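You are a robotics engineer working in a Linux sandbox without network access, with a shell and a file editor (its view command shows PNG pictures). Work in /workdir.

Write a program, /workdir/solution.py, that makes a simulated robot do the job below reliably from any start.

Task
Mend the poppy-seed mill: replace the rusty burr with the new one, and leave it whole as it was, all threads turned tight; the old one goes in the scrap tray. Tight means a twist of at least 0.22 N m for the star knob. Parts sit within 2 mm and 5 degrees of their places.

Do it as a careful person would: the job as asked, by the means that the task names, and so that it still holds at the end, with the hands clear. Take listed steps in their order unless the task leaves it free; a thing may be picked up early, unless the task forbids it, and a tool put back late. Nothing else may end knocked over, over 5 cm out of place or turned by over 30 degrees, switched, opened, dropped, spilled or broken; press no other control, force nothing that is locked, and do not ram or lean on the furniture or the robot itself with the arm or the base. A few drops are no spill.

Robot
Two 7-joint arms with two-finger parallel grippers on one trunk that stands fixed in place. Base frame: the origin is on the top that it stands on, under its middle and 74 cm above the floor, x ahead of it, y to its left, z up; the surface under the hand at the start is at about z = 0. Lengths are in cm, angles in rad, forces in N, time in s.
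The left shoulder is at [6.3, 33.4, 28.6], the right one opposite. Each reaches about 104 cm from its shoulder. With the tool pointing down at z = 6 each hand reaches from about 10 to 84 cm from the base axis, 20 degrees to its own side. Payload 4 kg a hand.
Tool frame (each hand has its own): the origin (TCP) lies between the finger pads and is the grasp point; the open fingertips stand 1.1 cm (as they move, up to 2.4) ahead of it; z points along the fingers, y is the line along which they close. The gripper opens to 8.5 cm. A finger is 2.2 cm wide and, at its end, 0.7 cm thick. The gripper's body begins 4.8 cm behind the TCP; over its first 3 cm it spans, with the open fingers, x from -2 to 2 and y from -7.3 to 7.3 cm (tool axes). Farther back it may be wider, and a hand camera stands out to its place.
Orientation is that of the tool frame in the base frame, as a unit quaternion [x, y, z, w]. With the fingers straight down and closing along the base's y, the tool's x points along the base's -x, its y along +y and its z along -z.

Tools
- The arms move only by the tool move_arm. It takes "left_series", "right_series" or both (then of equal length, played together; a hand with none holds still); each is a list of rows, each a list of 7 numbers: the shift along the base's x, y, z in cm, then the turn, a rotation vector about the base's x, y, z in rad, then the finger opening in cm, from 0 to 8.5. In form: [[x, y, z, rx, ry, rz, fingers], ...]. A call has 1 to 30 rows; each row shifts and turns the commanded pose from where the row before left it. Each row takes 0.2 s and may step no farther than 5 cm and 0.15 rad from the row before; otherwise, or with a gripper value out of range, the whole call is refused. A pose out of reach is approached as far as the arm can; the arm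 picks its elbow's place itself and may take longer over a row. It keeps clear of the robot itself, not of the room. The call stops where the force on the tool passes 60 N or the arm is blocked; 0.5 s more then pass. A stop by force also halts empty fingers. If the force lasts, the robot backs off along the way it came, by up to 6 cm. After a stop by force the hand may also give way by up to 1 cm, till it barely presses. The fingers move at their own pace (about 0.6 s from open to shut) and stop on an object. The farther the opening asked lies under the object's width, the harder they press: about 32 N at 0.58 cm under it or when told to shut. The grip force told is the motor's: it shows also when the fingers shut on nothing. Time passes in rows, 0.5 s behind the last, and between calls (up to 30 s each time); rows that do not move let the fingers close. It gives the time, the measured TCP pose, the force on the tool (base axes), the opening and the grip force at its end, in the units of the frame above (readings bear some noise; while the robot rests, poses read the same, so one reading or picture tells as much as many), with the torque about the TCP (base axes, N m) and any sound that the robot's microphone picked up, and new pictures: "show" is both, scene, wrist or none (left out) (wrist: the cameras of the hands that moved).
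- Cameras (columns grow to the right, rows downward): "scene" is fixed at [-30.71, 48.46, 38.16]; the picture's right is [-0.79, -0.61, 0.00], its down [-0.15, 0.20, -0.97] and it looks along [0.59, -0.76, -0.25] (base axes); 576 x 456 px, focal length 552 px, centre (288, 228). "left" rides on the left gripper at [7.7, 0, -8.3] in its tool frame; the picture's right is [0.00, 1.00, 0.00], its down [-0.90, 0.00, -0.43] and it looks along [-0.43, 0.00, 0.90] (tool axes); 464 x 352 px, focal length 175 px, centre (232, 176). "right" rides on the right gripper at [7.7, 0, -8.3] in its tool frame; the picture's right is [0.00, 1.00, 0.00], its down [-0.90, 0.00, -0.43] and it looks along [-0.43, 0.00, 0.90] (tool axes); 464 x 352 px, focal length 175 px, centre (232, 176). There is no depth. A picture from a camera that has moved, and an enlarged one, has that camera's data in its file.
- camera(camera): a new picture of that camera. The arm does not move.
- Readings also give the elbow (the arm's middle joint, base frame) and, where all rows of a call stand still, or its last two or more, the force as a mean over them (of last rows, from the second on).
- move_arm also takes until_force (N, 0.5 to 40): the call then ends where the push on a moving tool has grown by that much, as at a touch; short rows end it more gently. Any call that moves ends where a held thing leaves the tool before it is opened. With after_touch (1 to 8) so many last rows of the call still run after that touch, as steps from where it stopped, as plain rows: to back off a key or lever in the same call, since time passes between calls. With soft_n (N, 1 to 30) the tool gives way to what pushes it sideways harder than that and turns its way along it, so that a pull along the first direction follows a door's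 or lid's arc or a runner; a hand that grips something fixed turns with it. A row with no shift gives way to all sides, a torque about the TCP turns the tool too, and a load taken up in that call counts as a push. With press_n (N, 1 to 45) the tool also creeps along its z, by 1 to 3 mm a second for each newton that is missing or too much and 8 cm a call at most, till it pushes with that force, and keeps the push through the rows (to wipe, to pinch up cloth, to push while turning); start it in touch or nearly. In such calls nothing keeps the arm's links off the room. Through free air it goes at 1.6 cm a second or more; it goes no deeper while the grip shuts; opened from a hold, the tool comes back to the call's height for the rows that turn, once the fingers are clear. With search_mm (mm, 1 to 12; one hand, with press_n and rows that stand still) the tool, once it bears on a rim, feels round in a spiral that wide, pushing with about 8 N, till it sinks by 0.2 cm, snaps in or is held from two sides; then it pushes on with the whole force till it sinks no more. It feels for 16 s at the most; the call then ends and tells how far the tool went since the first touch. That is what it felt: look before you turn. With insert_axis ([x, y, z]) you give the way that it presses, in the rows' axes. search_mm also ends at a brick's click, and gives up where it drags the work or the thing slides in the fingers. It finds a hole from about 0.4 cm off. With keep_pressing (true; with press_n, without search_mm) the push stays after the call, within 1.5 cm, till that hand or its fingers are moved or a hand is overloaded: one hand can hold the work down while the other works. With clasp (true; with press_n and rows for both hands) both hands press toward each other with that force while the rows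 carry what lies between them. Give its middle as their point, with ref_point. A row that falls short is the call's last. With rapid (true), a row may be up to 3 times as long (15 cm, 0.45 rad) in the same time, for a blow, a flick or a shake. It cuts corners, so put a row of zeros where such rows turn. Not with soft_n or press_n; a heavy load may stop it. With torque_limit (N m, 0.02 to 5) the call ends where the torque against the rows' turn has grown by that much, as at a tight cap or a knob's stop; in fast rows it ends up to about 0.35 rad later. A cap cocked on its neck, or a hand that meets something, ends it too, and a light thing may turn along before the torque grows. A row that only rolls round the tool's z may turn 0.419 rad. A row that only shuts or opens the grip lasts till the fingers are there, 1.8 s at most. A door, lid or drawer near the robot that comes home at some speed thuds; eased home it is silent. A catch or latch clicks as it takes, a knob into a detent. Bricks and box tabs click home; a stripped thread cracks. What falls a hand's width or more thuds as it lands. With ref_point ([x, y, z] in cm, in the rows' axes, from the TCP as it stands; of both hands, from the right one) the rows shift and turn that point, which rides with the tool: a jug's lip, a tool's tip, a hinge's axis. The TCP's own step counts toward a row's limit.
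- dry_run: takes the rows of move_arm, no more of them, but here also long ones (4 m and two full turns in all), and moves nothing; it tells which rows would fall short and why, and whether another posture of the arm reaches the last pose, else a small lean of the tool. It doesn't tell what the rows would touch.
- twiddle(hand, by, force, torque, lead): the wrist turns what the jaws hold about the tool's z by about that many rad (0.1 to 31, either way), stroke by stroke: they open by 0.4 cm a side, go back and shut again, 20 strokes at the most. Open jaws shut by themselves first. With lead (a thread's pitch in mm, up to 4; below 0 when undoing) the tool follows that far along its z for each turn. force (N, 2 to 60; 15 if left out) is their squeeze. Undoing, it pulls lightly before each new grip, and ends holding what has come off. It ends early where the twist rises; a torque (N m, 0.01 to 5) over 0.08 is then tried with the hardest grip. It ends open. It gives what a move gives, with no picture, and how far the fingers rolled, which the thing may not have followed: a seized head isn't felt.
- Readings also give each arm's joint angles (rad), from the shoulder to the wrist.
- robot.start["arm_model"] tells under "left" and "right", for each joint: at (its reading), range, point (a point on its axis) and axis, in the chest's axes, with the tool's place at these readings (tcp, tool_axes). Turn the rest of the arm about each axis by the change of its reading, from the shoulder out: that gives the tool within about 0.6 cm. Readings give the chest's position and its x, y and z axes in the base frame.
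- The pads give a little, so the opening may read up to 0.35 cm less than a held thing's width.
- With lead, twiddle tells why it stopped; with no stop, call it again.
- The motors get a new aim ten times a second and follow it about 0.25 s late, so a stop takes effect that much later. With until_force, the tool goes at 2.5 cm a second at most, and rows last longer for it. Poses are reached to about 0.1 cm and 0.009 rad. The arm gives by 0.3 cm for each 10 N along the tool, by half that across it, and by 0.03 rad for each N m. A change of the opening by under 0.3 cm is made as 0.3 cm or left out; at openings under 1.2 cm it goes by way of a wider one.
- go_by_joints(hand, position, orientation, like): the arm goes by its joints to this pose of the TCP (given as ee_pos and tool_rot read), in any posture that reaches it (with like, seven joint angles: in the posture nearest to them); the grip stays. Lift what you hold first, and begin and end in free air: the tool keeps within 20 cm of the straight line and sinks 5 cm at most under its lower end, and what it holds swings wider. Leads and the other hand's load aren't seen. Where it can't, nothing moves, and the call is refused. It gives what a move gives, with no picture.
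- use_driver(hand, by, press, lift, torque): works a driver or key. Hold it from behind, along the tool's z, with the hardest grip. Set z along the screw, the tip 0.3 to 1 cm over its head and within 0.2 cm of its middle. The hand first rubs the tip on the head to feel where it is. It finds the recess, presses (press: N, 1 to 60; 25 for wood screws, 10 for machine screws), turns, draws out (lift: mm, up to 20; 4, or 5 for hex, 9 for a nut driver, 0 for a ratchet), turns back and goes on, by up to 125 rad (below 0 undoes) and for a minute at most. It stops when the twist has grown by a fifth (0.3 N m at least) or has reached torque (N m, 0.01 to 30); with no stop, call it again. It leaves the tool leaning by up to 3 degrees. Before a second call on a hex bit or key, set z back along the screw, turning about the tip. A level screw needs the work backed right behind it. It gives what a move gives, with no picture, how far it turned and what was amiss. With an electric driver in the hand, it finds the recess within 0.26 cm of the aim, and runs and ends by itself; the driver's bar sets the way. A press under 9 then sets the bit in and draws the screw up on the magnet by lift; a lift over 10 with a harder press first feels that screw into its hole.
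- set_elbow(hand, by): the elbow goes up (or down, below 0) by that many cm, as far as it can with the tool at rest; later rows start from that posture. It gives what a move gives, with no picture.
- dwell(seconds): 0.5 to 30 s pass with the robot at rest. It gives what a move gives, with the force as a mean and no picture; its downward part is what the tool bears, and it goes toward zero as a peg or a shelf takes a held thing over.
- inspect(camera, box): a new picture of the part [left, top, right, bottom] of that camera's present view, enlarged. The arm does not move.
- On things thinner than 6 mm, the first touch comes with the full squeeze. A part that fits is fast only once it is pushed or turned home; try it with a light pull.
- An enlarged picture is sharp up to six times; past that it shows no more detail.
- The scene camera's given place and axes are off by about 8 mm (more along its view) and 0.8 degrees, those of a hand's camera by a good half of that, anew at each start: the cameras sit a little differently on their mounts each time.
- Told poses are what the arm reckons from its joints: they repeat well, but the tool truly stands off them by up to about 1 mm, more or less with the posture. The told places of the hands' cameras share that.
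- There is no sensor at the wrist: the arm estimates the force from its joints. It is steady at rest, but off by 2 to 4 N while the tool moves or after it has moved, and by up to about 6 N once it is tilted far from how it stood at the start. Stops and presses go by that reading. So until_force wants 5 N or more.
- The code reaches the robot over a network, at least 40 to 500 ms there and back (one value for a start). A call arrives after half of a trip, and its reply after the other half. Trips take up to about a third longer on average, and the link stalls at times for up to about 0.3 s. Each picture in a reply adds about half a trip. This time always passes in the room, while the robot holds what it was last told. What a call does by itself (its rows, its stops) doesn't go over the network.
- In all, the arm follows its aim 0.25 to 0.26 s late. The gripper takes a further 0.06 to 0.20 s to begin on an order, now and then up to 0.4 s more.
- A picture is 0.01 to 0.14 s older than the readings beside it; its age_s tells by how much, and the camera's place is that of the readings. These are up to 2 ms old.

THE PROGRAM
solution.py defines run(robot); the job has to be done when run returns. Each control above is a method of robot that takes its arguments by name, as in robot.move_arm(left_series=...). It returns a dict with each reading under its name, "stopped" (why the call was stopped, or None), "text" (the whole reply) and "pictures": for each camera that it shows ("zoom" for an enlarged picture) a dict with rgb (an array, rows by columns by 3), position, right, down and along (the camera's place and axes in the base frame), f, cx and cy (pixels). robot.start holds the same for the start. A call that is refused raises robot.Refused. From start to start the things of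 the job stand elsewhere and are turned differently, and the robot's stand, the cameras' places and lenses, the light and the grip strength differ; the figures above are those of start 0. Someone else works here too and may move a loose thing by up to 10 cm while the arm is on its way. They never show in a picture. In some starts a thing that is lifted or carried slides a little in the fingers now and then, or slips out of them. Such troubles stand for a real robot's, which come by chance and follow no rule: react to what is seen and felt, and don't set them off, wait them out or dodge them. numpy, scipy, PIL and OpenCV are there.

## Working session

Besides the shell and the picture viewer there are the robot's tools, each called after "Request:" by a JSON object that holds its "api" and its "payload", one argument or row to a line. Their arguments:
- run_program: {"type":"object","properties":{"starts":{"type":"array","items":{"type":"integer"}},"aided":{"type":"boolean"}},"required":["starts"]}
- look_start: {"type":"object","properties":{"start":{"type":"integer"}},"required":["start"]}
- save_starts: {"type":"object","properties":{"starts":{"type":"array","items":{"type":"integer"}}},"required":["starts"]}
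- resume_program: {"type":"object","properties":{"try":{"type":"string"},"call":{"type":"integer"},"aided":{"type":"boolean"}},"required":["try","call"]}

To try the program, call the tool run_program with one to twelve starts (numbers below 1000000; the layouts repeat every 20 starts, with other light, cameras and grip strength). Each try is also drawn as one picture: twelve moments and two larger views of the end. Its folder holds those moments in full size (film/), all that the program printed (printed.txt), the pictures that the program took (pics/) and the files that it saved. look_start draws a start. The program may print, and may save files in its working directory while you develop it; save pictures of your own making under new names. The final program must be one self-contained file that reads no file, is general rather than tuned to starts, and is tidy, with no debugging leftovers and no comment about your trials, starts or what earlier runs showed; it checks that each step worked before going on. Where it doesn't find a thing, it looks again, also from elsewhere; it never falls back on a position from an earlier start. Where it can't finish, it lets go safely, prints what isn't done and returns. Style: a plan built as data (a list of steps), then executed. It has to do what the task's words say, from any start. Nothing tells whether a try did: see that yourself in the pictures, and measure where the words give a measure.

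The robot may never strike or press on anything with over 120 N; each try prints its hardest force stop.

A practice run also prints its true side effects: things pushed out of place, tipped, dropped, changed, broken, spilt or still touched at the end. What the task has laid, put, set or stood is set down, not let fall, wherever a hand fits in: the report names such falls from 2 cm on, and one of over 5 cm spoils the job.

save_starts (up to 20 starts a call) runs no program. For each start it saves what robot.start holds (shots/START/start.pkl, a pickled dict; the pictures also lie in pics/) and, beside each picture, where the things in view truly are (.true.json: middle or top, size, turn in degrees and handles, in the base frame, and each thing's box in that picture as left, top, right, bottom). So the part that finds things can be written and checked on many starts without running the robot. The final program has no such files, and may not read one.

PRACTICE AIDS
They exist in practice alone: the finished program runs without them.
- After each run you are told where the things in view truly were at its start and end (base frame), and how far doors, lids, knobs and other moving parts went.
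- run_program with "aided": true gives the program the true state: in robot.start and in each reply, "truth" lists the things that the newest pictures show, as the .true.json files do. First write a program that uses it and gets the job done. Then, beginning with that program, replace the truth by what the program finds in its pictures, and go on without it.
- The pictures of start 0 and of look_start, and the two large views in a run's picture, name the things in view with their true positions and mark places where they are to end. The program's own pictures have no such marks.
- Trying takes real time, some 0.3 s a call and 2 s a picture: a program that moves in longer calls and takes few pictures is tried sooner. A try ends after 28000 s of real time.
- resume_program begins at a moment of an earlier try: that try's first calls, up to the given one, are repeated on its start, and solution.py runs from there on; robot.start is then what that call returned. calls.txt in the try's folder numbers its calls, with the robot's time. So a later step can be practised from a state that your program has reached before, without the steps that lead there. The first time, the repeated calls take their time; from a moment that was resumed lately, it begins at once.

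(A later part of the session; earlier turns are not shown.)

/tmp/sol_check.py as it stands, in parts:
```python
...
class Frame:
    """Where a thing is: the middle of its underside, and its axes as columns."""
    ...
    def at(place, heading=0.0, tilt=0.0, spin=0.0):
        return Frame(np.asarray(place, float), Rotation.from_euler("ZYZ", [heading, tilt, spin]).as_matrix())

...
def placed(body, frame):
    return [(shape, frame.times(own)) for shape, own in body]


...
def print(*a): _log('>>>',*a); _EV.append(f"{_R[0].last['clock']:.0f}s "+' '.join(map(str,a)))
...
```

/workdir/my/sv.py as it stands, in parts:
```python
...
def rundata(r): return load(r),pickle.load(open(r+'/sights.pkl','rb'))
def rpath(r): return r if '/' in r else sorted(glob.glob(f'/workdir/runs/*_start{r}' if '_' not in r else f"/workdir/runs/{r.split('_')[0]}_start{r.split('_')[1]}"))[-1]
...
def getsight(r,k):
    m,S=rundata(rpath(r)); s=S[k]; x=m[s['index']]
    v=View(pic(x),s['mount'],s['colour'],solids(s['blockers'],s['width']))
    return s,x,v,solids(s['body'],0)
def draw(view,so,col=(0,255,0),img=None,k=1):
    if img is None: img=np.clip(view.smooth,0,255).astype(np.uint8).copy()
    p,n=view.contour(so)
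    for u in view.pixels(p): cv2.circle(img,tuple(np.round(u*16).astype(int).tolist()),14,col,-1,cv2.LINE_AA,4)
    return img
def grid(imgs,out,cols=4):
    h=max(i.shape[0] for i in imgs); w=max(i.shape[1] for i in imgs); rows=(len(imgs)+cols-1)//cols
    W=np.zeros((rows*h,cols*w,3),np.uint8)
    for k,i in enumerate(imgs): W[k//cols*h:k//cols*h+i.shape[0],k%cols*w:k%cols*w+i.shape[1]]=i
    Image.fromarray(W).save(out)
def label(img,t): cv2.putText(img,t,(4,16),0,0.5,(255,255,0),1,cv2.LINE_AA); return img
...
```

```bash
cd /workdir; sed -n '76,135p' runs/016_start102/log.txt | sed 's/ q\[[^]]*\]//' | cut -c1-190; grep -n ">>>\|=====" runs/016_start105/log.txt runs/016_start101/log.txt | cut -c1-170
```

```text
  #72 329.3 move l  -> [16.25, -9.92, 23.2] h-0 l-0 F[0.0, 2.2, 1.0] Tz0.04 w4.88/0  
    S32 p47 mill loose g1 merit 0.55 at [16.3, -9.96, 0.0] tilt 0.0 err [-0.1, -0.06, 0.0] yaw 44.9 0.3s
    S33 p49 mill loose g9 merit 0.58 at [16.31, -9.97, 0.0] tilt 0.0 err [-0.09, -0.07, 0.0] yaw -0.7 0.9s
    S34 p50 brass collar mill g1 merit 0.87 at [16.42, -10.03, 16.0] tilt 0.0 err [0.02, -0.03, 0.2] 0.1s
  #77 333.8 move l  -> [16.28, -9.99, 23.23] h-0 l-0 F[0.2, 1.5, 0.0] Tz-0.01 w4.88/0  
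  #78 336.7 move l {'until_force': 12} -> [16.25, -9.93, 18.2] h-0 l-0 F[0.7, -0.2, -0.5] Tz0.09 w4.88/0  
  #79 337.8 move l  -> [16.25, -9.93, 18.23] h-0 l-0 F[0.9, -0.3, -0.4] Tz0.09 w4.88/0  
  #80 338.9 move l  -> [16.38, -9.93, 18.24] h-0 l-0 F[0.3, 1.5, -0.5] Tz0.12 w4.88/0  
  #81 340.0 move l  -> [16.31, -10.04, 18.21] h-0 l-0 F[0.3, 2.3, 0.2] Tz0.13 w4.88/0  
  #82 341.1 move l  -> [16.36, -9.96, 18.1] h-0 l-0 F[-0.8, 2.4, 0.1] Tz0.16 w4.88/0  
  #83 342.6 move l  -> [16.31, -9.97, 18.15] h-0 l0 F[0.0, 0.7, -0.4] Tz0.05 w2.48/44  
  #84 345.4 move l {'until_force': 15} -> [16.26, -9.99, 23.17] h-0 l0 F[0.3, 2.5, -0.6] Tz0.11 w2.48/44  
    route l 1 (np.float64(0.38), [33.0, -19.9, 9.3, 1.0, -0.0], 'cruise', 23, False) 0.2s
  #85 347.8 move l  -> [26.95, -16.33, 23.15] h38 l0 F[-0.5, 2.5, 0.5] Tz0.16 w0.0/34 stopped in row 6 (left hand): the held thing left the tool; the commanded pose is now the measured one {
>>> set the brass collar aside: it slipped out of the fingers
  #86 349.3 move l  -> [26.98, -16.33, 23.14] h38 l0 F[-0.4, 1.7, 0.5] Tz0.16 w5.55/0  
  #87 352.1 dwel r {'seconds': 2.0} -> [32.1, -44.9, 39.99] h30 l0 F[-2.4, -2.2, 2.0] Tz0.02 w8.53/0  
    route l 1 (np.float64(0.01), [23.1, -18.6, 27.6, 0.5, 0.4], 'cruise', 28, False) 0.1s
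    route l 1 (np.float64(0.01), [23.1, -18.6, 27.6, 0.5, 0.4], 'cruise', 28, False) 0.1s
  #88 354.4 move l  -> [23.27, -18.52, 27.66] h30 l20 F[1.3, 1.4, -0.1] Tz0.12 w8.53/0  
    S35 p51 brass collar mill g1 merit 0.15 at [16.35, -9.89, 16.75] tilt 0.0 err [-27.95, 4.51, 16.75] 0.1s
    S36 p53 brass collar loose g1 merit 0.13 at [23.18, -13.27, 1.7] tilt 0.0 err [-21.12, 1.13, 1.7] 0.2s
    S37 p53 brass collar loose g24 merit 0.27 at [22.86, -13.7, 3.15] tilt 97.0 err [-21.44, 0.7, 3.15] 0.9s
    S38 p54 brass collar loose g1 merit 0.19 at [31.44, 30.85, 0.0] tilt 0.0 err [-12.86, 45.25, 0.0] 0.1s
    S39 p54 brass collar loose g24 merit 0.23 at [31.46, 31.02, 1.32] tilt 92.1 err [-12.84, 45.42, 1.32] 0.9s
    S40 p55 brass collar loose g1 merit 0.77 at [44.09, -14.61, 0.0] tilt 0.0 err [-0.21, -0.21, 0.0] 0.1s
===== set the hopper aside
    route l 2 (np.float64(0.59), [16.3, -10.0, 28.2, -1.2, 0.0], 'cruise', 28, False) 0.2s
    route l 2 (np.float64(0.98), [16.3, -10.0, 28.2, 1.9, 0.0], 'cruise', 28, False) 0.2s
    route l 2 (np.float64(0.59), [16.3, -10.0, 28.2, -1.2, 0.0], 'cruise', 28, False) 0.2s
  #94 364.5 move l  -> [16.25, -10.05, 28.27] h-71 l0 F[-0.1, 1.1, -1.0] Tz-0.04 w4.05/0  
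    S41 p56 mill loose g1 merit 0.50 at [16.3, -9.96, 0.0] tilt 0.0 err [-0.1, -0.06, 0.0] yaw -0.6 0.3s
    S42 p58 mill loose g9 merit 0.54 at [16.28, -9.94, 0.0] tilt 0.0 err [-0.12, -0.04, 0.0] yaw 26.5 0.8s
    S43 p59 mill loose g9 merit 0.11 at [45.45, -16.59, 0.0] tilt 0.0 err [29.05, -6.69, 0.0] yaw 21.7 0.4s
    S44 p60 hopper mill g1 merit 0.54 at [16.27, -9.99, 9.07] tilt 0.0 err [-0.02, -0.07, 0.87] yaw -3.3 0.1s
>>> set the hopper aside: the hopper has moved
    route l 2 (np.float64(0.5), [16.3, -9.9, 28.2, -0.8, 0.0], 'cruise', 28, False) 0.2s
    route l 2 (np.float64(0.67), [16.3, -9.9, 28.2, -3.9, 0.0], 'cruise', 28, False) 0.2s
    route l 2 (np.float64(0.5), [16.3, -9.9, 28.2, -0.8, 0.0], 'cruise', 28, False) 0.2s
  #100 371.5 move l  -> [16.27, -10.02, 28.12] h-43 l0 F[0.1, 1.8, -0.4] Tz0.08 w4.05/0  
    S45 p61 mill loose g1 merit 0.51 at [16.65, -10.22, -0.0] tilt 0.0 err [0.25, -0.32, -0.0] yaw 28.1 0.3s
    S46 p63 mill loose g9 merit 0.44 at [16.31, -9.96, 0.0] tilt 0.0 err [-0.09, -0.06, 0.0] yaw 20.6 0.8s
    S47 p64 mill loose g9 merit 0.27 at [28.47, 51.79, 0.0] tilt 0.0 err [12.07, 61.69, 0.0] yaw -27.3 0.4s
    S48 p65 hopper mill g1 merit 0.60 at [16.61, -10.23, 9.05] tilt 0.0 err [0.32, -0.31, 0.85] yaw -1.4 0.1s
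  #106 376.7 move l  -> [16.63, -10.32, 28.2] h-41 l0 F[-0.9, 2.1, -1.3] Tz0.07 w4.05/0  
  #107 382.4 move l {'until_force': 12} -> [16.56, -10.32, 16.41] h-41 l0 F[0.9, 0.8, 1.3] Tz0.15 w4.05/0  
  #108 383.4 move l  -> [16.56, -10.31, 16.45] h-41 l0 F[1.0, 0.9, 1.2] Tz0.15 w4.05/0  
  #109 384.4 move l  -> [16.71, -10.25, 16.43] h-41 l0 F[0.2, 1.2, 0.8] Tz0.2 w4.05/0  
  #110 385.4 move l  -> [16.59, -10.22, 16.43] h-41 l0 F[0.5, 1.0, 0.8] Tz0.17 w4.05/0  
  #111 386.5 move l  -> [16.6, -10.22, 16.44] h-41 l0 F[0.5, 0.9, 0.7] Tz0.17 w4.05/0  
  #112 388.1 move l  -> [16.69, -10.27, 16.45] h-41 l-0 F[-0.7, 0.5, 1.2] Tz0.13 w1.88/44  
  #113 393.7 move l {'until_force': 15} -> [16.65, -10.17, 28.2] h-41 l0 F[2.0, 1.1, -4.0] Tz0.14 w1.88/44  
    route l 1 (np.float64(0.46), [33.0, -24.0, 14.4, -1.0, -0.0], 'cruise', 28, False) 0.2s
  #114 397.5 move l  -> [32.94, -23.99, 14.31] h-60 l-0 F[-0.5, 1.6, -3.5] Tz0.11 w1.88/44  
    S49 p66 hopper hand g1 merit 0.87 at [32.74, -23.66, 6.39] tilt 1.0 err [-0.01, -0.11, 0.29] yaw -0.8 0.1s
  #116 399.2 move l  -> [32.96, -23.89, 14.35] h-60 l1 F[1.5, 1.0, -3.3] Tz0.0 w1.88/44  
  #117 402.1 move l {'until_force': 8} -> [32.96, -23.87, 9.33] h-59 l1 F[-0.2, 0.4, -2.4] Tz0.09 w1.88/44  
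  #118 405.3 move l {'until_force': 6} -> [32.92, -23.94, 8.25] h-59 l1 F[0.2, 1.7, -2.7] Tz-0.02 w1.88/44 stopped in row 12 (left hand): the force on the tool changed by as much as was aske
  #119 406.7 move l  -> [32.92, -23.94, 8.26] h-59 l1 F[-0.2, 1.1, -0.8] Tz-0.02 w3.35/0  
  #120 408.6 move l  -> [32.93, -23.92, 14.39] h-60 l1 F[-0.4, 2.9, -0.2] Tz-0.06 w3.35/0  
runs/016_start105/log.txt:1:===== find the mill, the scrap tray and the new burr
runs/016_start105/log.txt:21:===== unscrew the star knob and set it aside
runs/016_start105/log.txt:59:===== set the brass collar aside
runs/016_start105/log.txt:79:===== set the hopper aside
runs/016_start105/log.txt:101:===== lay the rusty burr in the scrap tray
runs/016_start105/log.txt:125:===== seat the new burr
runs/016_start105/log.txt:172:>>> seat the new burr: the new burr doesn't drop over the hexagon
runs/016_start105/log.txt:196:>>> seat the new burr: it slipped out of the fingers
runs/016_start105/log.txt:239:===== put the hopper back
runs/016_start105/log.txt:270:===== put the brass collar back
runs/016_start105/log.txt:299:===== start the star knob on its thread
runs/016_start105/log.txt:331:===== turn the star knob tight
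runs/016_start105/log.txt:350:===== check that the rusty burr lies in the tray
runs/016_start105/log.txt:356:===== draw the hands clear
runs/016_start105/log.txt:359:>>> The mill is mended.
runs/016_start101/log.txt:1:===== find the mill, the scrap tray and the new burr
runs/016_start101/log.txt:30:===== unscrew the star knob and set it aside
runs/016_start101/log.txt:69:===== set the brass collar aside
runs/016_start101/log.txt:89:===== set the hopper aside
runs/016_start101/log.txt:112:===== lay the rusty burr in the scrap tray
runs/016_start101/log.txt:134:===== seat the new burr
runs/016_start101/log.txt:172:===== put the hopper back
runs/016_start101/log.txt:187:>>> put the hopper back: it slipped out of the fingers
runs/016_start101/log.txt:229:===== put the brass collar back
runs/016_start101/log.txt:259:===== start the star knob on its thread
runs/016_start101/log.txt:294:===== turn the star knob tight
runs/016_start101/log.txt:313:===== check that the rusty burr lies in the tray
runs/016_start101/log.txt:319:===== draw the hands clear
runs/016_start101/log.txt:322:>>> The mill is mended.
```

```bash
cd /workdir; sed -n '125,238p' runs/016_start105/log.txt | sed 's/ q\[[^]]*\]//' | cut -c1-170;  python3 my/sv.py /tmp/b.png 4 016_102:44 016_102:48 016_103:32 016_102:41
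```

```text
===== seat the new burr
    route r 2 (np.float64(2.28), [11.9, 2.8, 9.3, 3.4, 0.7], 'cruise', 9, False) 0.6s
    route r 2 (np.float64(2.28), [11.9, 2.8, 9.3, 3.4, 0.7], 'cruise', 9, False) 0.6s
  #105 418.3 move r  -> [11.9, 2.76, 9.22] h-165 l41 F[0.6, -1.3, 3.7] Tz-0.23 w7.72/0  
    S30 p39 new burr loose g1 merit 0.90 at [11.75, 2.85, 0.0] tilt 0.0 err [0.05, -0.05, 0.0] 0.1s
  #107 419.8 move r  -> [12.19, 2.99, 9.22] h-165 l41 F[-1.1, -1.6, 3.4] Tz-0.25 w7.72/0  
  #108 423.4 move r {'until_force': 12} -> [12.17, 2.99, 2.2] h-165 l41 F[0.1, -1.5, 2.9] Tz0.0 w7.72/0  
    S31 p40 new burr loose g1 merit 0.91 at [11.75, 2.88, 0.0] tilt 0.0 err [0.05, -0.02, 0.0] 0.1s
  #110 425.0 move r  -> [12.17, 2.99, 2.24] h-165 l41 F[0.1, -1.5, 2.9] Tz-0.01 w7.72/0  
  #111 426.7 move r  -> [12.14, 3.0, 2.29] h-165 l41 F[0.8, -1.3, 2.2] Tz-0.26 w5.57/40  
  #112 430.3 move r {'until_force': 15} -> [12.18, 3.04, 9.2] h-165 l41 F[0.1, -1.9, -2.8] Tz-0.36 w5.57/40  
    route r 1 (np.float64(1.69), [39.1, 9.1, 23.0, -4.7, 0.7], 'cruise', 23, False) 0.1s
  #113 435.4 move r  -> [39.2, 9.16, 23.03] h90 l41 F[-1.3, -0.5, -1.2] Tz-0.34 w5.57/39  
    S32 p41 new burr hand g1 merit 0.91 at [39.22, 9.59, 20.77] tilt 0.3 err [0.12, -0.11, -0.03] 0.1s
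    S33 p42 mill loose g1 merit 0.56 at [39.13, 9.56, -0.0] tilt 0.0 err [0.13, -0.14, -0.0] yaw 34.9 0.1s
  #116 437.8 move r  -> [39.14, 9.1, 21.51] h90 l41 F[0.6, -0.5, 0.0] Tz0.11 w5.57/40  
  #117 438.8 move r  -> [39.14, 9.13, 21.55] h90 l41 F[0.7, -0.4, -0.1] Tz0.11 w5.57/40  
    S34 p43 new burr hand g1 merit 0.92 at [39.23, 9.59, 19.26] tilt 0.4 err [0.13, -0.11, -0.04] 0.1s
  #119 440.4 move r  -> [39.07, 9.14, 20.61] h90 l41 F[0.0, 0.4, -0.5] Tz-0.1 w5.57/40  
  #120 441.4 move r  -> [39.08, 9.13, 20.64] h90 l41 F[-0.1, 0.5, -0.5] Tz-0.1 w5.57/40  
  #121 442.4 move r  -> [39.04, 9.06, 20.55] h90 l41 F[1.0, 0.0, 0.0] Tz-0.04 w5.57/40  
  #122 443.4 move r  -> [38.99, 9.11, 20.56] h90 l41 F[0.3, -0.3, -0.9] Tz0.08 w5.57/40  
  #123 446.6 move r {'until_force': 6} -> [39.08, 9.12, 18.88] h90 l41 F[0.1, -0.7, -0.6] Tz0.01 w5.57/39  
  #124 451.5 move r {'until_force': 10} -> [39.07, 9.15, 10.72] h90 l41 F[-0.5, -0.5, 0.1] Tz0.03 w5.57/40  
  #125 455.0 move r {'until_force': 6} -> [39.04, 9.17, 9.76] h90 l41 F[0.2, -0.3, 1.0] Tz0.12 w5.57/40 stopped in row 13 (right hand): the force on the tool changed by a
  #126 456.2 move r  -> [39.02, 9.13, 10.62] h90 l41 F[1.2, -0.4, -1.5] Tz0.03 w5.57/40  
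  #127 457.6 move r  -> [38.9, 9.19, 10.57] h72 l41 F[1.4, -0.5, -2.3] Tz0.05 w5.57/40  
  #128 460.5 move r {'until_force': 6} -> [38.88, 9.17, 9.83] h72 l41 F[1.4, -0.3, -0.6] Tz0.2 w5.57/40 stopped in row 10 (right hand): the force on the tool changed by a
  #129 461.8 move r {'press_n': 6} -> [38.9, 9.17, 9.83] h75 l41 F[-0.2, 0.0, 5.9] Tz-0.01 w5.57/40  
  #130 462.9 move r {'press_n': 6} -> [38.95, 9.14, 9.83] h78 l41 F[-0.1, 0.3, -0.1] Tz-0.16 w5.57/40  
  #131 464.1 move r {'press_n': 6} -> [38.95, 9.14, 9.82] h82 l41 F[0.6, -0.3, 4.2] Tz0.0 w5.57/39  
  #132 465.4 move r {'press_n': 6} -> [39.0, 9.12, 9.8] h85 l42 F[1.6, 2.8, 2.1] Tz-0.05 w5.57/40  
  #133 466.6 move r {'press_n': 6} -> [39.01, 9.13, 9.8] h89 l41 F[2.3, 2.7, 3.1] Tz-0.11 w5.57/39  
  #134 467.8 move r {'press_n': 6} -> [39.06, 9.14, 9.78] h92 l41 F[1.2, 0.2, 2.0] Tz0.15 w5.57/39  
  #135 468.9 move r {'press_n': 6} -> [39.09, 9.12, 9.76] h95 l41 F[0.9, 1.7, 2.4] Tz-0.1 w5.57/40  
  #136 470.1 move r {'press_n': 6} -> [39.1, 9.15, 9.63] h99 l41 F[2.1, 3.1, 0.9] Tz-0.07 w5.57/40  
  #137 471.3 move r {'press_n': 6} -> [39.12, 9.13, 9.51] h102 l41 F[-0.1, 0.9, -1.4] Tz-0.07 w5.57/40  
  #138 472.6 move r {'press_n': 6} -> [39.17, 9.11, 9.45] h106 l41 F[-0.3, 0.1, 1.3] Tz-0.16 w5.57/40  
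  #139 473.8 move r {'press_n': 6} -> [39.21, 9.15, 9.45] h109 l41 F[0.0, 1.5, 3.3] Tz-0.28 w5.57/40  
  #140 475.0 move r {'press_n': 6} -> [39.24, 9.19, 9.46] h113 l41 F[1.7, 1.6, 0.9] Tz-0.16 w5.57/40  
  #141 476.2 move r {'press_n': 6} -> [39.26, 9.22, 9.46] h115 l41 F[-0.4, 1.2, 3.4] Tz-0.9 w5.57/40  
  #142 477.4 move r {'press_n': 6} -> [39.33, 9.15, 9.48] h118 l41 F[-0.1, 1.6, -0.6] Tz-0.91 w5.57/39  
  #143 478.5 move r {'press_n': 6} -> [39.43, 9.05, 9.44] h121 l41 F[0.4, 0.1, 6.3] Tz-1.24 w5.61/40  
  #144 479.7 move r {'press_n': 6} -> [39.5, 9.0, 9.44] h125 l41 F[1.0, -1.8, 1.8] Tz-1.38 w5.61/40  
  #145 480.9 move r {'press_n': 6} -> [39.45, 9.16, 9.47] h129 l41 F[3.2, -0.8, 4.1] Tz-0.82 w5.61/40  
  #146 482.1 move r {'press_n': 6} -> [39.53, 9.15, 9.51] h133 l41 F[3.0, -0.1, 1.8] Tz-0.63 w5.57/40  
  #147 483.4 move r {'press_n': 6} -> [39.55, 9.2, 9.53] h136 l41 F[4.3, -3.3, 3.6] Tz-0.79 w5.52/38  
>>> seat the new burr: the new burr doesn't drop over the hexagon
  #148 484.8 move r {'until_force': 10} -> [39.39, 9.11, 9.52] h136 l41 F[0.4, -3.6, 2.1] Tz-0.41 w5.52/39 stopped in row 3 (right hand): the force on the tool changed by
  #149 486.1 move r {'until_force': 6} -> [39.4, 9.1, 9.52] h136 l41 F[0.9, -2.3, 0.2] Tz-0.43 w5.52/38 stopped in row 3 (right hand): the force on the tool changed by as
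  #150 487.5 move r  -> [39.31, 9.19, 9.52] h137 l41 F[-0.1, -1.9, 3.6] Tz-0.34 w7.15/0  
  #151 490.4 dwel r {'seconds': 2.0} -> [39.31, 9.18, 9.51] h137 l41 F[-0.2, -1.9, 3.5] Tz-0.35 w7.15/0  
  #152 493.9 move r  -> [39.36, 9.22, 23.1] h137 l41 F[-0.2, -0.3, 3.2] Tz-0.26 w7.15/0  
    route r 1 (np.float64(0.02), [42.9, 7.3, 27.6, 2.6, 0.4], 'cruise', 28, False) 0.1s
    route r 1 (np.float64(0.02), [42.9, 7.3, 27.6, 2.6, 0.4], 'cruise', 28, False) 0.1s
  #153 496.3 move r  -> [42.92, 7.37, 27.76] h150 l20 F[0.3, -1.0, 2.6] Tz-0.11 w8.51/0  
    S35 p44 new burr mill g1 merit 0.56 at [38.99, 9.53, 7.98] tilt 0.0 err [0.19, -0.07, 0.78] 0.1s
    route r 2 (np.float64(1.26), [39.5, 9.4, 22.7, 2.6, 0.7], 'cruise', 28, False) 1.1s
    route r 2 (np.float64(1.26), [39.5, 9.4, 22.7, 2.6, 0.7], 'cruise', 28, False) 1.1s
  #156 501.9 move r  -> [39.41, 9.45, 22.76] h151 l41 F[-0.7, -0.9, 4.7] Tz-0.09 w7.72/0  
    S36 p46 mill loose g1 merit 0.75 at [38.97, 9.53, -0.01] tilt 0.0 err [0.17, -0.07, -0.01] yaw 33.9 0.2s
    S37 p47 new burr mill g1 merit 0.90 at [38.97, 9.52, 7.2] tilt 0.0 err [0.17, -0.08, 0.0] 0.1s
  #159 504.1 move r  -> [39.26, 9.47, 22.72] h150 l41 F[0.2, -0.7, 4.2] Tz-0.22 w7.72/0  
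  #160 510.5 move r {'until_force': 12} -> [39.21, 9.41, 8.9] h150 l41 F[-0.1, -0.4, 4.8] Tz0.05 w7.72/0  
  #161 511.6 move r  -> [39.24, 9.4, 8.97] h150 l41 F[0.0, -0.2, 4.8] Tz0.06 w7.72/0  
  #162 512.5 move r  -> [39.31, 9.46, 9.01] h150 l41 F[-0.8, -1.0, 4.1] Tz-0.22 w7.72/0  
  #163 513.5 move r  -> [39.32, 9.35, 9.05] h150 l41 F[-0.9, -1.2, 3.9] Tz-0.27 w7.72/0  
  #164 515.4 move r  -> [39.32, 9.35, 9.05] h150 l41 F[-1.0, -1.6, 4.0] Tz-0.29 w5.61/40  
  #165 521.8 move r {'until_force': 15} -> [39.26, 9.32, 22.79] h150 l41 F[-0.5, -1.2, -1.7] Tz-0.33 w5.61/39  
    route r 1 (np.float64(1.22), [53.7, 1.8, 8.9, 0.5, 0.7], 'cruise', 23, False) 0.2s
  #166 527.3 move r  -> [53.59, 1.79, 14.5] h30 l41 F[2.0, 0.3, -0.3] Tz0.26 w0.0/32 stopped in row 21 (right hand): the held thing left the tool; the commanded pose is n
>>> seat the new burr: it slipped out of the fingers
  #167 528.9 move r  -> [53.61, 1.78, 14.49] h30 l41 F[2.0, 0.6, 0.8] Tz0.08 w5.61/0  
  #168 531.7 dwel r {'seconds': 2.0} -> [53.61, 1.78, 14.49] h30 l41 F[2.1, 0.7, 0.7] Tz0.09 w5.61/0  
    route r 1 (np.float64(0.22), [50.1, -0.2, 27.6, 0.5, 0.4], 'cruise', 28, False) 0.1s
    route r 1 (np.float64(0.22), [50.1, -0.2, 27.6, 0.5, 0.4], 'cruise', 28, False) 0.1s
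  #169 535.5 move r  -> [50.17, -0.23, 27.56] h30 l20 F[1.7, 0.3, 1.7] Tz-0.03 w8.51/0  
    S38 p48 new burr mill g1 merit 0.19 at [38.96, 9.55, 7.89] tilt 0.0 err [-13.14, 6.95, 7.89] 0.1s
    S39 p50 new burr loose g1 merit 0.88 at [52.23, 2.54, 0.0] tilt 0.0 err [0.13, -0.06, 0.0] 0.1s
    route r 2 (np.float64(2.61), [51.9, 2.3, 9.3, 0.8, 0.7], 'cruise', 28, False) 0.3s
    route r 2 (np.float64(2.61), [51.9, 2.3, 9.3, 0.8, 0.7], 'cruise', 28, False) 0.3s
  #173 541.6 move r  -> [51.97, 2.19, 9.26] h45 l41 F[1.0, -0.3, -1.3] Tz-0.16 w7.72/0  
    S40 p51 new burr loose g1 merit 0.80 at [52.19, 2.5, -0.0] tilt 0.0 err [0.09, -0.1, -0.0] 0.1s
  #175 543.1 move r  -> [51.95, 2.2, 9.25] h45 l41 F[1.1, -0.4, -1.2] Tz-0.15 w7.72/0  
  #176 546.7 move r {'until_force': 12} -> [51.89, 2.2, 2.28] h45 l41 F[1.6, 0.9, 1.5] Tz0.21 w7.72/0  
    S41 p52 new burr loose g1 merit 0.84 at [52.19, 2.52, 0.0] tilt 0.0 err [0.09, -0.08, 0.0] 0.1s
  #178 548.2 move r  -> [51.88, 2.2, 2.3] h45 l41 F[1.6, 0.9, 1.5] Tz0.21 w7.72/0  
  #179 550.1 move r  -> [51.9, 2.18, 2.31] h45 l41 F[0.6, 1.9, 0.3] Tz-0.01 w5.57/40  
  #180 553.8 move r {'until_force': 15} -> [51.86, 2.22, 9.31] h45 l41 F[1.1, -0.6, -5.4] Tz0.05 w5.57/40  
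    route r 1 (np.float64(1.07), [39.0, 9.1, 23.1, 1.6, 0.7], 'cruise', 23, False) 0.1s
  #181 557.2 move r  -> [38.88, 9.01, 23.12] h90 l41 F[1.4, -0.5, -0.5] Tz-0.1 w5.57/40  
    S42 p53 new burr hand g1 merit 0.91 at [38.97, 9.41, 20.83] tilt 0.4 err [0.07, -0.09, 0.03] 0.1s
    S43 p54 mill loose g1 merit 0.56 at [38.94, 9.47, -0.0] tilt 0.0 err [0.14, -0.13, -0.0] yaw 31.2 0.1s
  #184 559.5 move r  -> [38.8, 9.08, 21.6] h90 l41 F[0.9, 0.4, -0.3] Tz0.25 w5.57/40  
  #185 560.5 move r  -> [38.9, 9.03, 21.64] h90 l41 F[0.5, -0.2, -0.7] Tz0.07 w5.57/40  
  #186 561.5 move r  -> [38.88, 9.06, 21.57] h90 l41 F[0.9, -0.9, -0.5] Tz-0.02 w5.57/40  
    S44 p55 new burr hand g1 merit 0.91 at [38.96, 9.45, 19.22] tilt 0.3 err [0.16, -0.05, -0.08] 0.1s
  #188 563.1 move r  -> [38.89, 9.07, 20.64] h90 l41 F[0.1, -0.8, -1.4] Tz0.09 w5.57/39  
  #189 566.3 move r {'until_force': 6} -> [38.86, 9.09, 18.93] h90 l41 F[0.7, -0.2, 0.2] Tz0.13 w5.57/40  
  #190 571.3 move r {'until_force': 10} -> [38.85, 9.07, 10.69] h90 l41 F[1.0, -1.2, -0.3] Tz0.09 w5.57/39  
  #191 575.3 move r {'until_force': 6} -> [38.88, 9.07, 9.51] h90 l41 F[0.2, 0.0, 1.7] Tz0.09 w5.57/40 stopped in row 16 (right hand): the force on the tool changed by as
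  #192 576.5 move r  -> [38.91, 9.08, 10.31] h90 l41 F[0.7, -1.2, -2.7] Tz0.08 w5.57/39  
  #193 577.9 move r  -> [38.71, 9.16, 10.27] h72 l41 F[2.1, 1.1, -2.0] Tz0.15 w5.57/40  
  #194 580.4 move r {'until_force': 6} -> [38.75, 9.14, 9.87] h72 l41 F[0.6, 1.4, 0.0] Tz-0.07 w5.57/40 stopped in row 9 (right hand): the force on the tool changed by as
  #195 581.6 move r {'press_n': 6} -> [38.76, 9.13, 9.85] h75 l41 F[0.0, -0.2, -0.1] Tz0.04 w5.57/40  
  #196 582.8 move r {'press_n': 6} -> [38.78, 9.12, 9.83] h79 l41 F[-1.0, 0.5, 5.6] Tz-0.1 w5.57/40  
  #197 584.0 move r {'press_n': 6} -> [38.8, 9.11, 9.8] h82 l41 F[0.6, 0.0, -0.1] Tz0.07 w5.57/39  
  #198 585.2 move r {'press_n': 6} -> [38.84, 9.14, 9.55] h86 l41 F[-0.4, -0.9, -0.3] Tz0.06 w5.57/40  
  #199 586.4 move r {'press_n': 6} -> [38.86, 9.16, 9.51] h88 l41 F[-0.4, 0.4, 0.9] Tz-0.1 w5.57/40  
    S45 p56 new burr hand g1 merit 0.83 at [38.93, 9.53, 7.18] tilt 0.5 err [0.13, -0.07, -0.02] 0.1s
  #201 588.4 move r  -> [38.86, 9.16, 9.51] h88 l41 F[0.4, -0.1, 3.7] Tz0.04 w7.13/0  
  #202 591.2 move r  -> [38.81, 9.11, 23.11] h88 l41 F[0.5, 0.3, 1.6] Tz-0.27 w7.13/0  
    S46 p57 mill loose g1 merit 0.75 at [38.99, 9.51, -0.0] tilt 0.0 err [0.19, -0.09, -0.0] yaw 33.0 0.2s
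    S47 p58 new burr mill g1 merit 0.90 at [38.97, 9.55, 7.2] tilt 0.0 err [0.17, -0.05, -0.0] 0.1s
```

View /tmp/b.png

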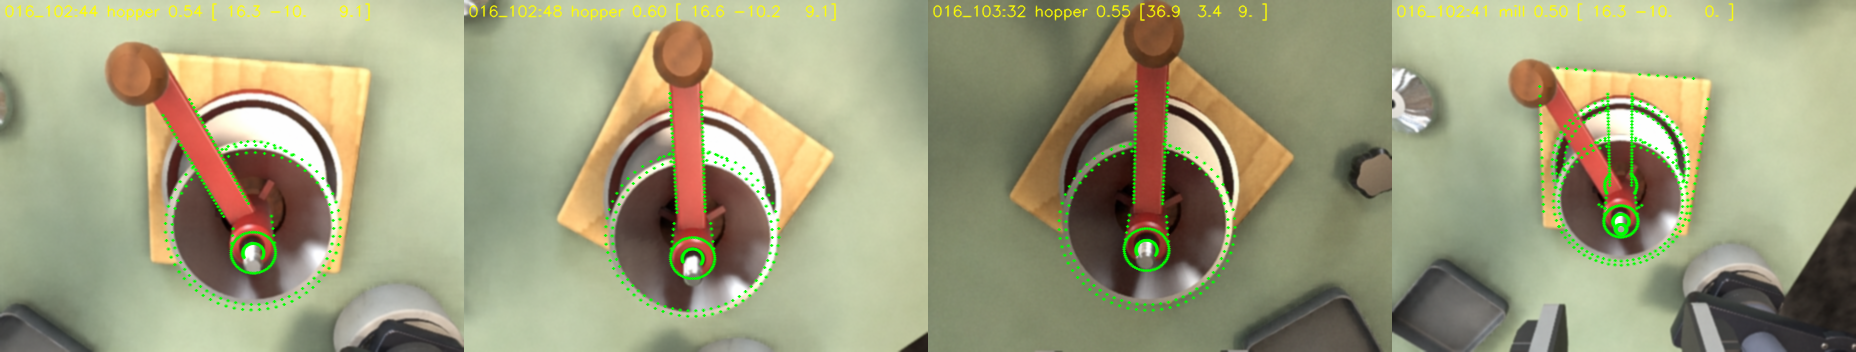

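```bash
cd /workdir; for s in 100 101; do echo "-- $s"; awk '/===== seat the new burr/,/===== put the hopper back/' runs/016_start$s/log.txt | sed 's/ q\[[^]]*\]//' | grep -A30 "until_force': 10" | grep "#" | cut -c1-125 | head -22; done; cat > /tmp/t1.py <<'E'
import sys; sys.path.insert(0,'/workdir/my')
from sv import *
ims=[]
for r in ('016_100','016_101','016_105','016_110','016_102'):
    m,S=rundata(rpath(r))
    for k,s in enumerate(S):
        if s['thing']=='scrap tray' and s['truth'] and s['cal'] and s['merit']>0 and np.hypot(*s['err'][:2])<1.5:
            t=s['truth']; print(r,k,round(s['merit'],2),np.round(s['err'],2),t['size'],t['centre'],t['yaw'])
            s,x,v,body=getsight(r,k); f=Frame.at((*t['centre'][:2],0),np.radians(t['yaw']))
            ims.append(label(draw(v,placed(body,f)),f'{r}:{k} truth'))
grid(ims[:8],'/tmp/b.png',4)
E
python3 /tmp/t1.py
```

```text
-- 100
  #136 423.3 move l {'until_force': 10} -> [32.19, -15.5, 10.66] h-45 l41 F[0.1, -1.2, -3.1] Tz0.18 w5.59/34  
  #137 427.0 move l {'until_force': 6} -> [32.25, -15.48, 9.45] h-45 l41 F[2.4, -0.7, -1.5] Tz-0.08 w5.59/34 stopped in row 1
  #138 427.9 move l  -> [32.2, -15.48, 10.26] h-45 l41 F[2.0, -1.9, -3.2] Tz0.03 w5.59/34  
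  #139 429.1 move l  -> [32.29, -15.32, 10.24] h-63 l41 F[1.0, -0.5, -3.7] Tz0.09 w5.59/33  
  #140 431.0 move l {'until_force': 6} -> [32.32, -15.36, 9.79] h-63 l41 F[2.4, 0.6, -1.3] Tz0.0 w5.59/34 stopped in row 7 (l
  #141 431.9 move l {'press_n': 6} -> [32.29, -15.38, 9.77] h-60 l41 F[2.4, 1.1, 2.2] Tz-0.11 w5.59/33  
  #142 432.9 move l {'press_n': 6} -> [32.29, -15.4, 9.76] h-57 l41 F[0.9, -0.4, 4.3] Tz0.06 w5.59/34  
  #143 433.8 move l {'press_n': 6} -> [32.24, -15.4, 9.75] h-53 l41 F[1.2, -1.1, 0.8] Tz0.11 w5.59/34  
  #144 434.8 move l {'press_n': 6} -> [32.23, -15.41, 9.46] h-49 l41 F[1.7, -1.7, -0.6] Tz0.08 w5.59/34  
  #145 435.9 move l {'press_n': 6} -> [32.21, -15.45, 9.45] h-47 l41 F[1.8, -0.5, 1.2] Tz0.11 w5.59/34  
  #147 437.2 move l  -> [32.21, -15.45, 9.34] h-47 l41 F[1.7, -0.7, 2.1] Tz0.09 w7.12/0  
  #148 439.8 move l  -> [32.25, -15.42, 23.01] h-47 l41 F[2.1, 0.4, 3.3] Tz-0.27 w7.12/0  
-- 101
  #129 422.9 move l {'until_force': 10} -> [27.71, -9.41, 10.66] h-165 l42 F[-1.3, 0.2, -3.3] Tz0.03 w5.51/36  
  #130 425.9 move l {'until_force': 6} -> [27.76, -9.37, 9.8] h-165 l42 F[-0.2, -0.4, -2.0] Tz-0.05 w5.51/36 stopped in row 1
  #131 426.9 move l  -> [27.76, -9.4, 10.65] h-165 l42 F[-0.5, 0.5, -4.6] Tz-0.08 w5.51/36  
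  #132 428.1 move l  -> [27.74, -9.57, 10.54] h176 l41 F[-2.2, -0.5, -4.2] Tz-0.19 w5.51/36  
  #133 431.8 move l {'until_force': 6} -> [27.79, -9.54, 9.48] h177 l41 F[-0.9, 0.8, -3.2] Tz-0.1 w5.51/36 stopped in row 16 
  #134 432.8 move l  -> [27.7, -9.55, 10.26] h177 l41 F[-0.7, 1.5, -5.3] Tz-0.06 w5.51/36  
  #135 434.0 move l  -> [27.78, -9.41, 10.27] h-165 l41 F[0.2, 0.1, -3.2] Tz-0.22 w5.51/35  
  #136 436.0 move l {'until_force': 6} -> [27.74, -9.4, 9.86] h-165 l41 F[-0.5, 1.2, -0.8] Tz0.02 w5.51/35 stopped in row 7 (
  #137 437.0 move l {'press_n': 6} -> [27.77, -9.39, 9.78] h-169 l42 F[-1.1, 2.0, -0.1] Tz-0.05 w5.51/36  
  #138 437.9 move l {'press_n': 6} -> [27.78, -9.4, 9.75] h-172 l42 F[-2.2, 4.7, 2.8] Tz0.11 w5.51/36  
  #139 438.9 move l {'press_n': 6} -> [27.76, -9.43, 9.49] h-175 l42 F[-0.6, 0.5, -3.6] Tz-0.01 w5.51/35  
  #140 439.9 move l {'press_n': 6} -> [27.76, -9.47, 9.46] h-178 l42 F[-0.4, 1.6, 4.4] Tz-0.02 w5.51/36  
  #142 441.7 move l  -> [27.76, -9.44, 9.47] h-178 l42 F[-0.4, 1.0, -1.3] Tz0.05 w7.07/0  
  #143 444.3 move l  -> [27.76, -9.53, 22.71] h-178 l41 F[-0.7, 0.2, -3.2] Tz-0.18 w7.07/0  
016_100 42 0.76 [0.06 0.53 0.  ] [11.5, 10.0, 2.2] [23.7, 5.1, 1.1] -65.0
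016_100 79 0.45 [ 0.32  0.34 -0.  ] [11.5, 10.0, 2.2] [23.7, 5.1, 1.1] -65.0
016_101 38 0.76 [0.04 0.26 0.  ] [11.5, 10.0, 2.2] [31.8, 12.4, 1.1] -52.0
016_101 79 0.58 [0.11 0.28 0.  ] [11.5, 10.0, 2.2] [31.8, 12.4, 1.1] -52.0
016_105 28 0.83 [ 0.42  0.08 -0.  ] [11.5, 10.0, 2.2] [19.5, 14.3, 1.1] -96.0
016_105 75 0.63 [0.38 0.06 0.  ] [11.5, 10.0, 2.2] [19.5, 14.3, 1.1] -96.0
```

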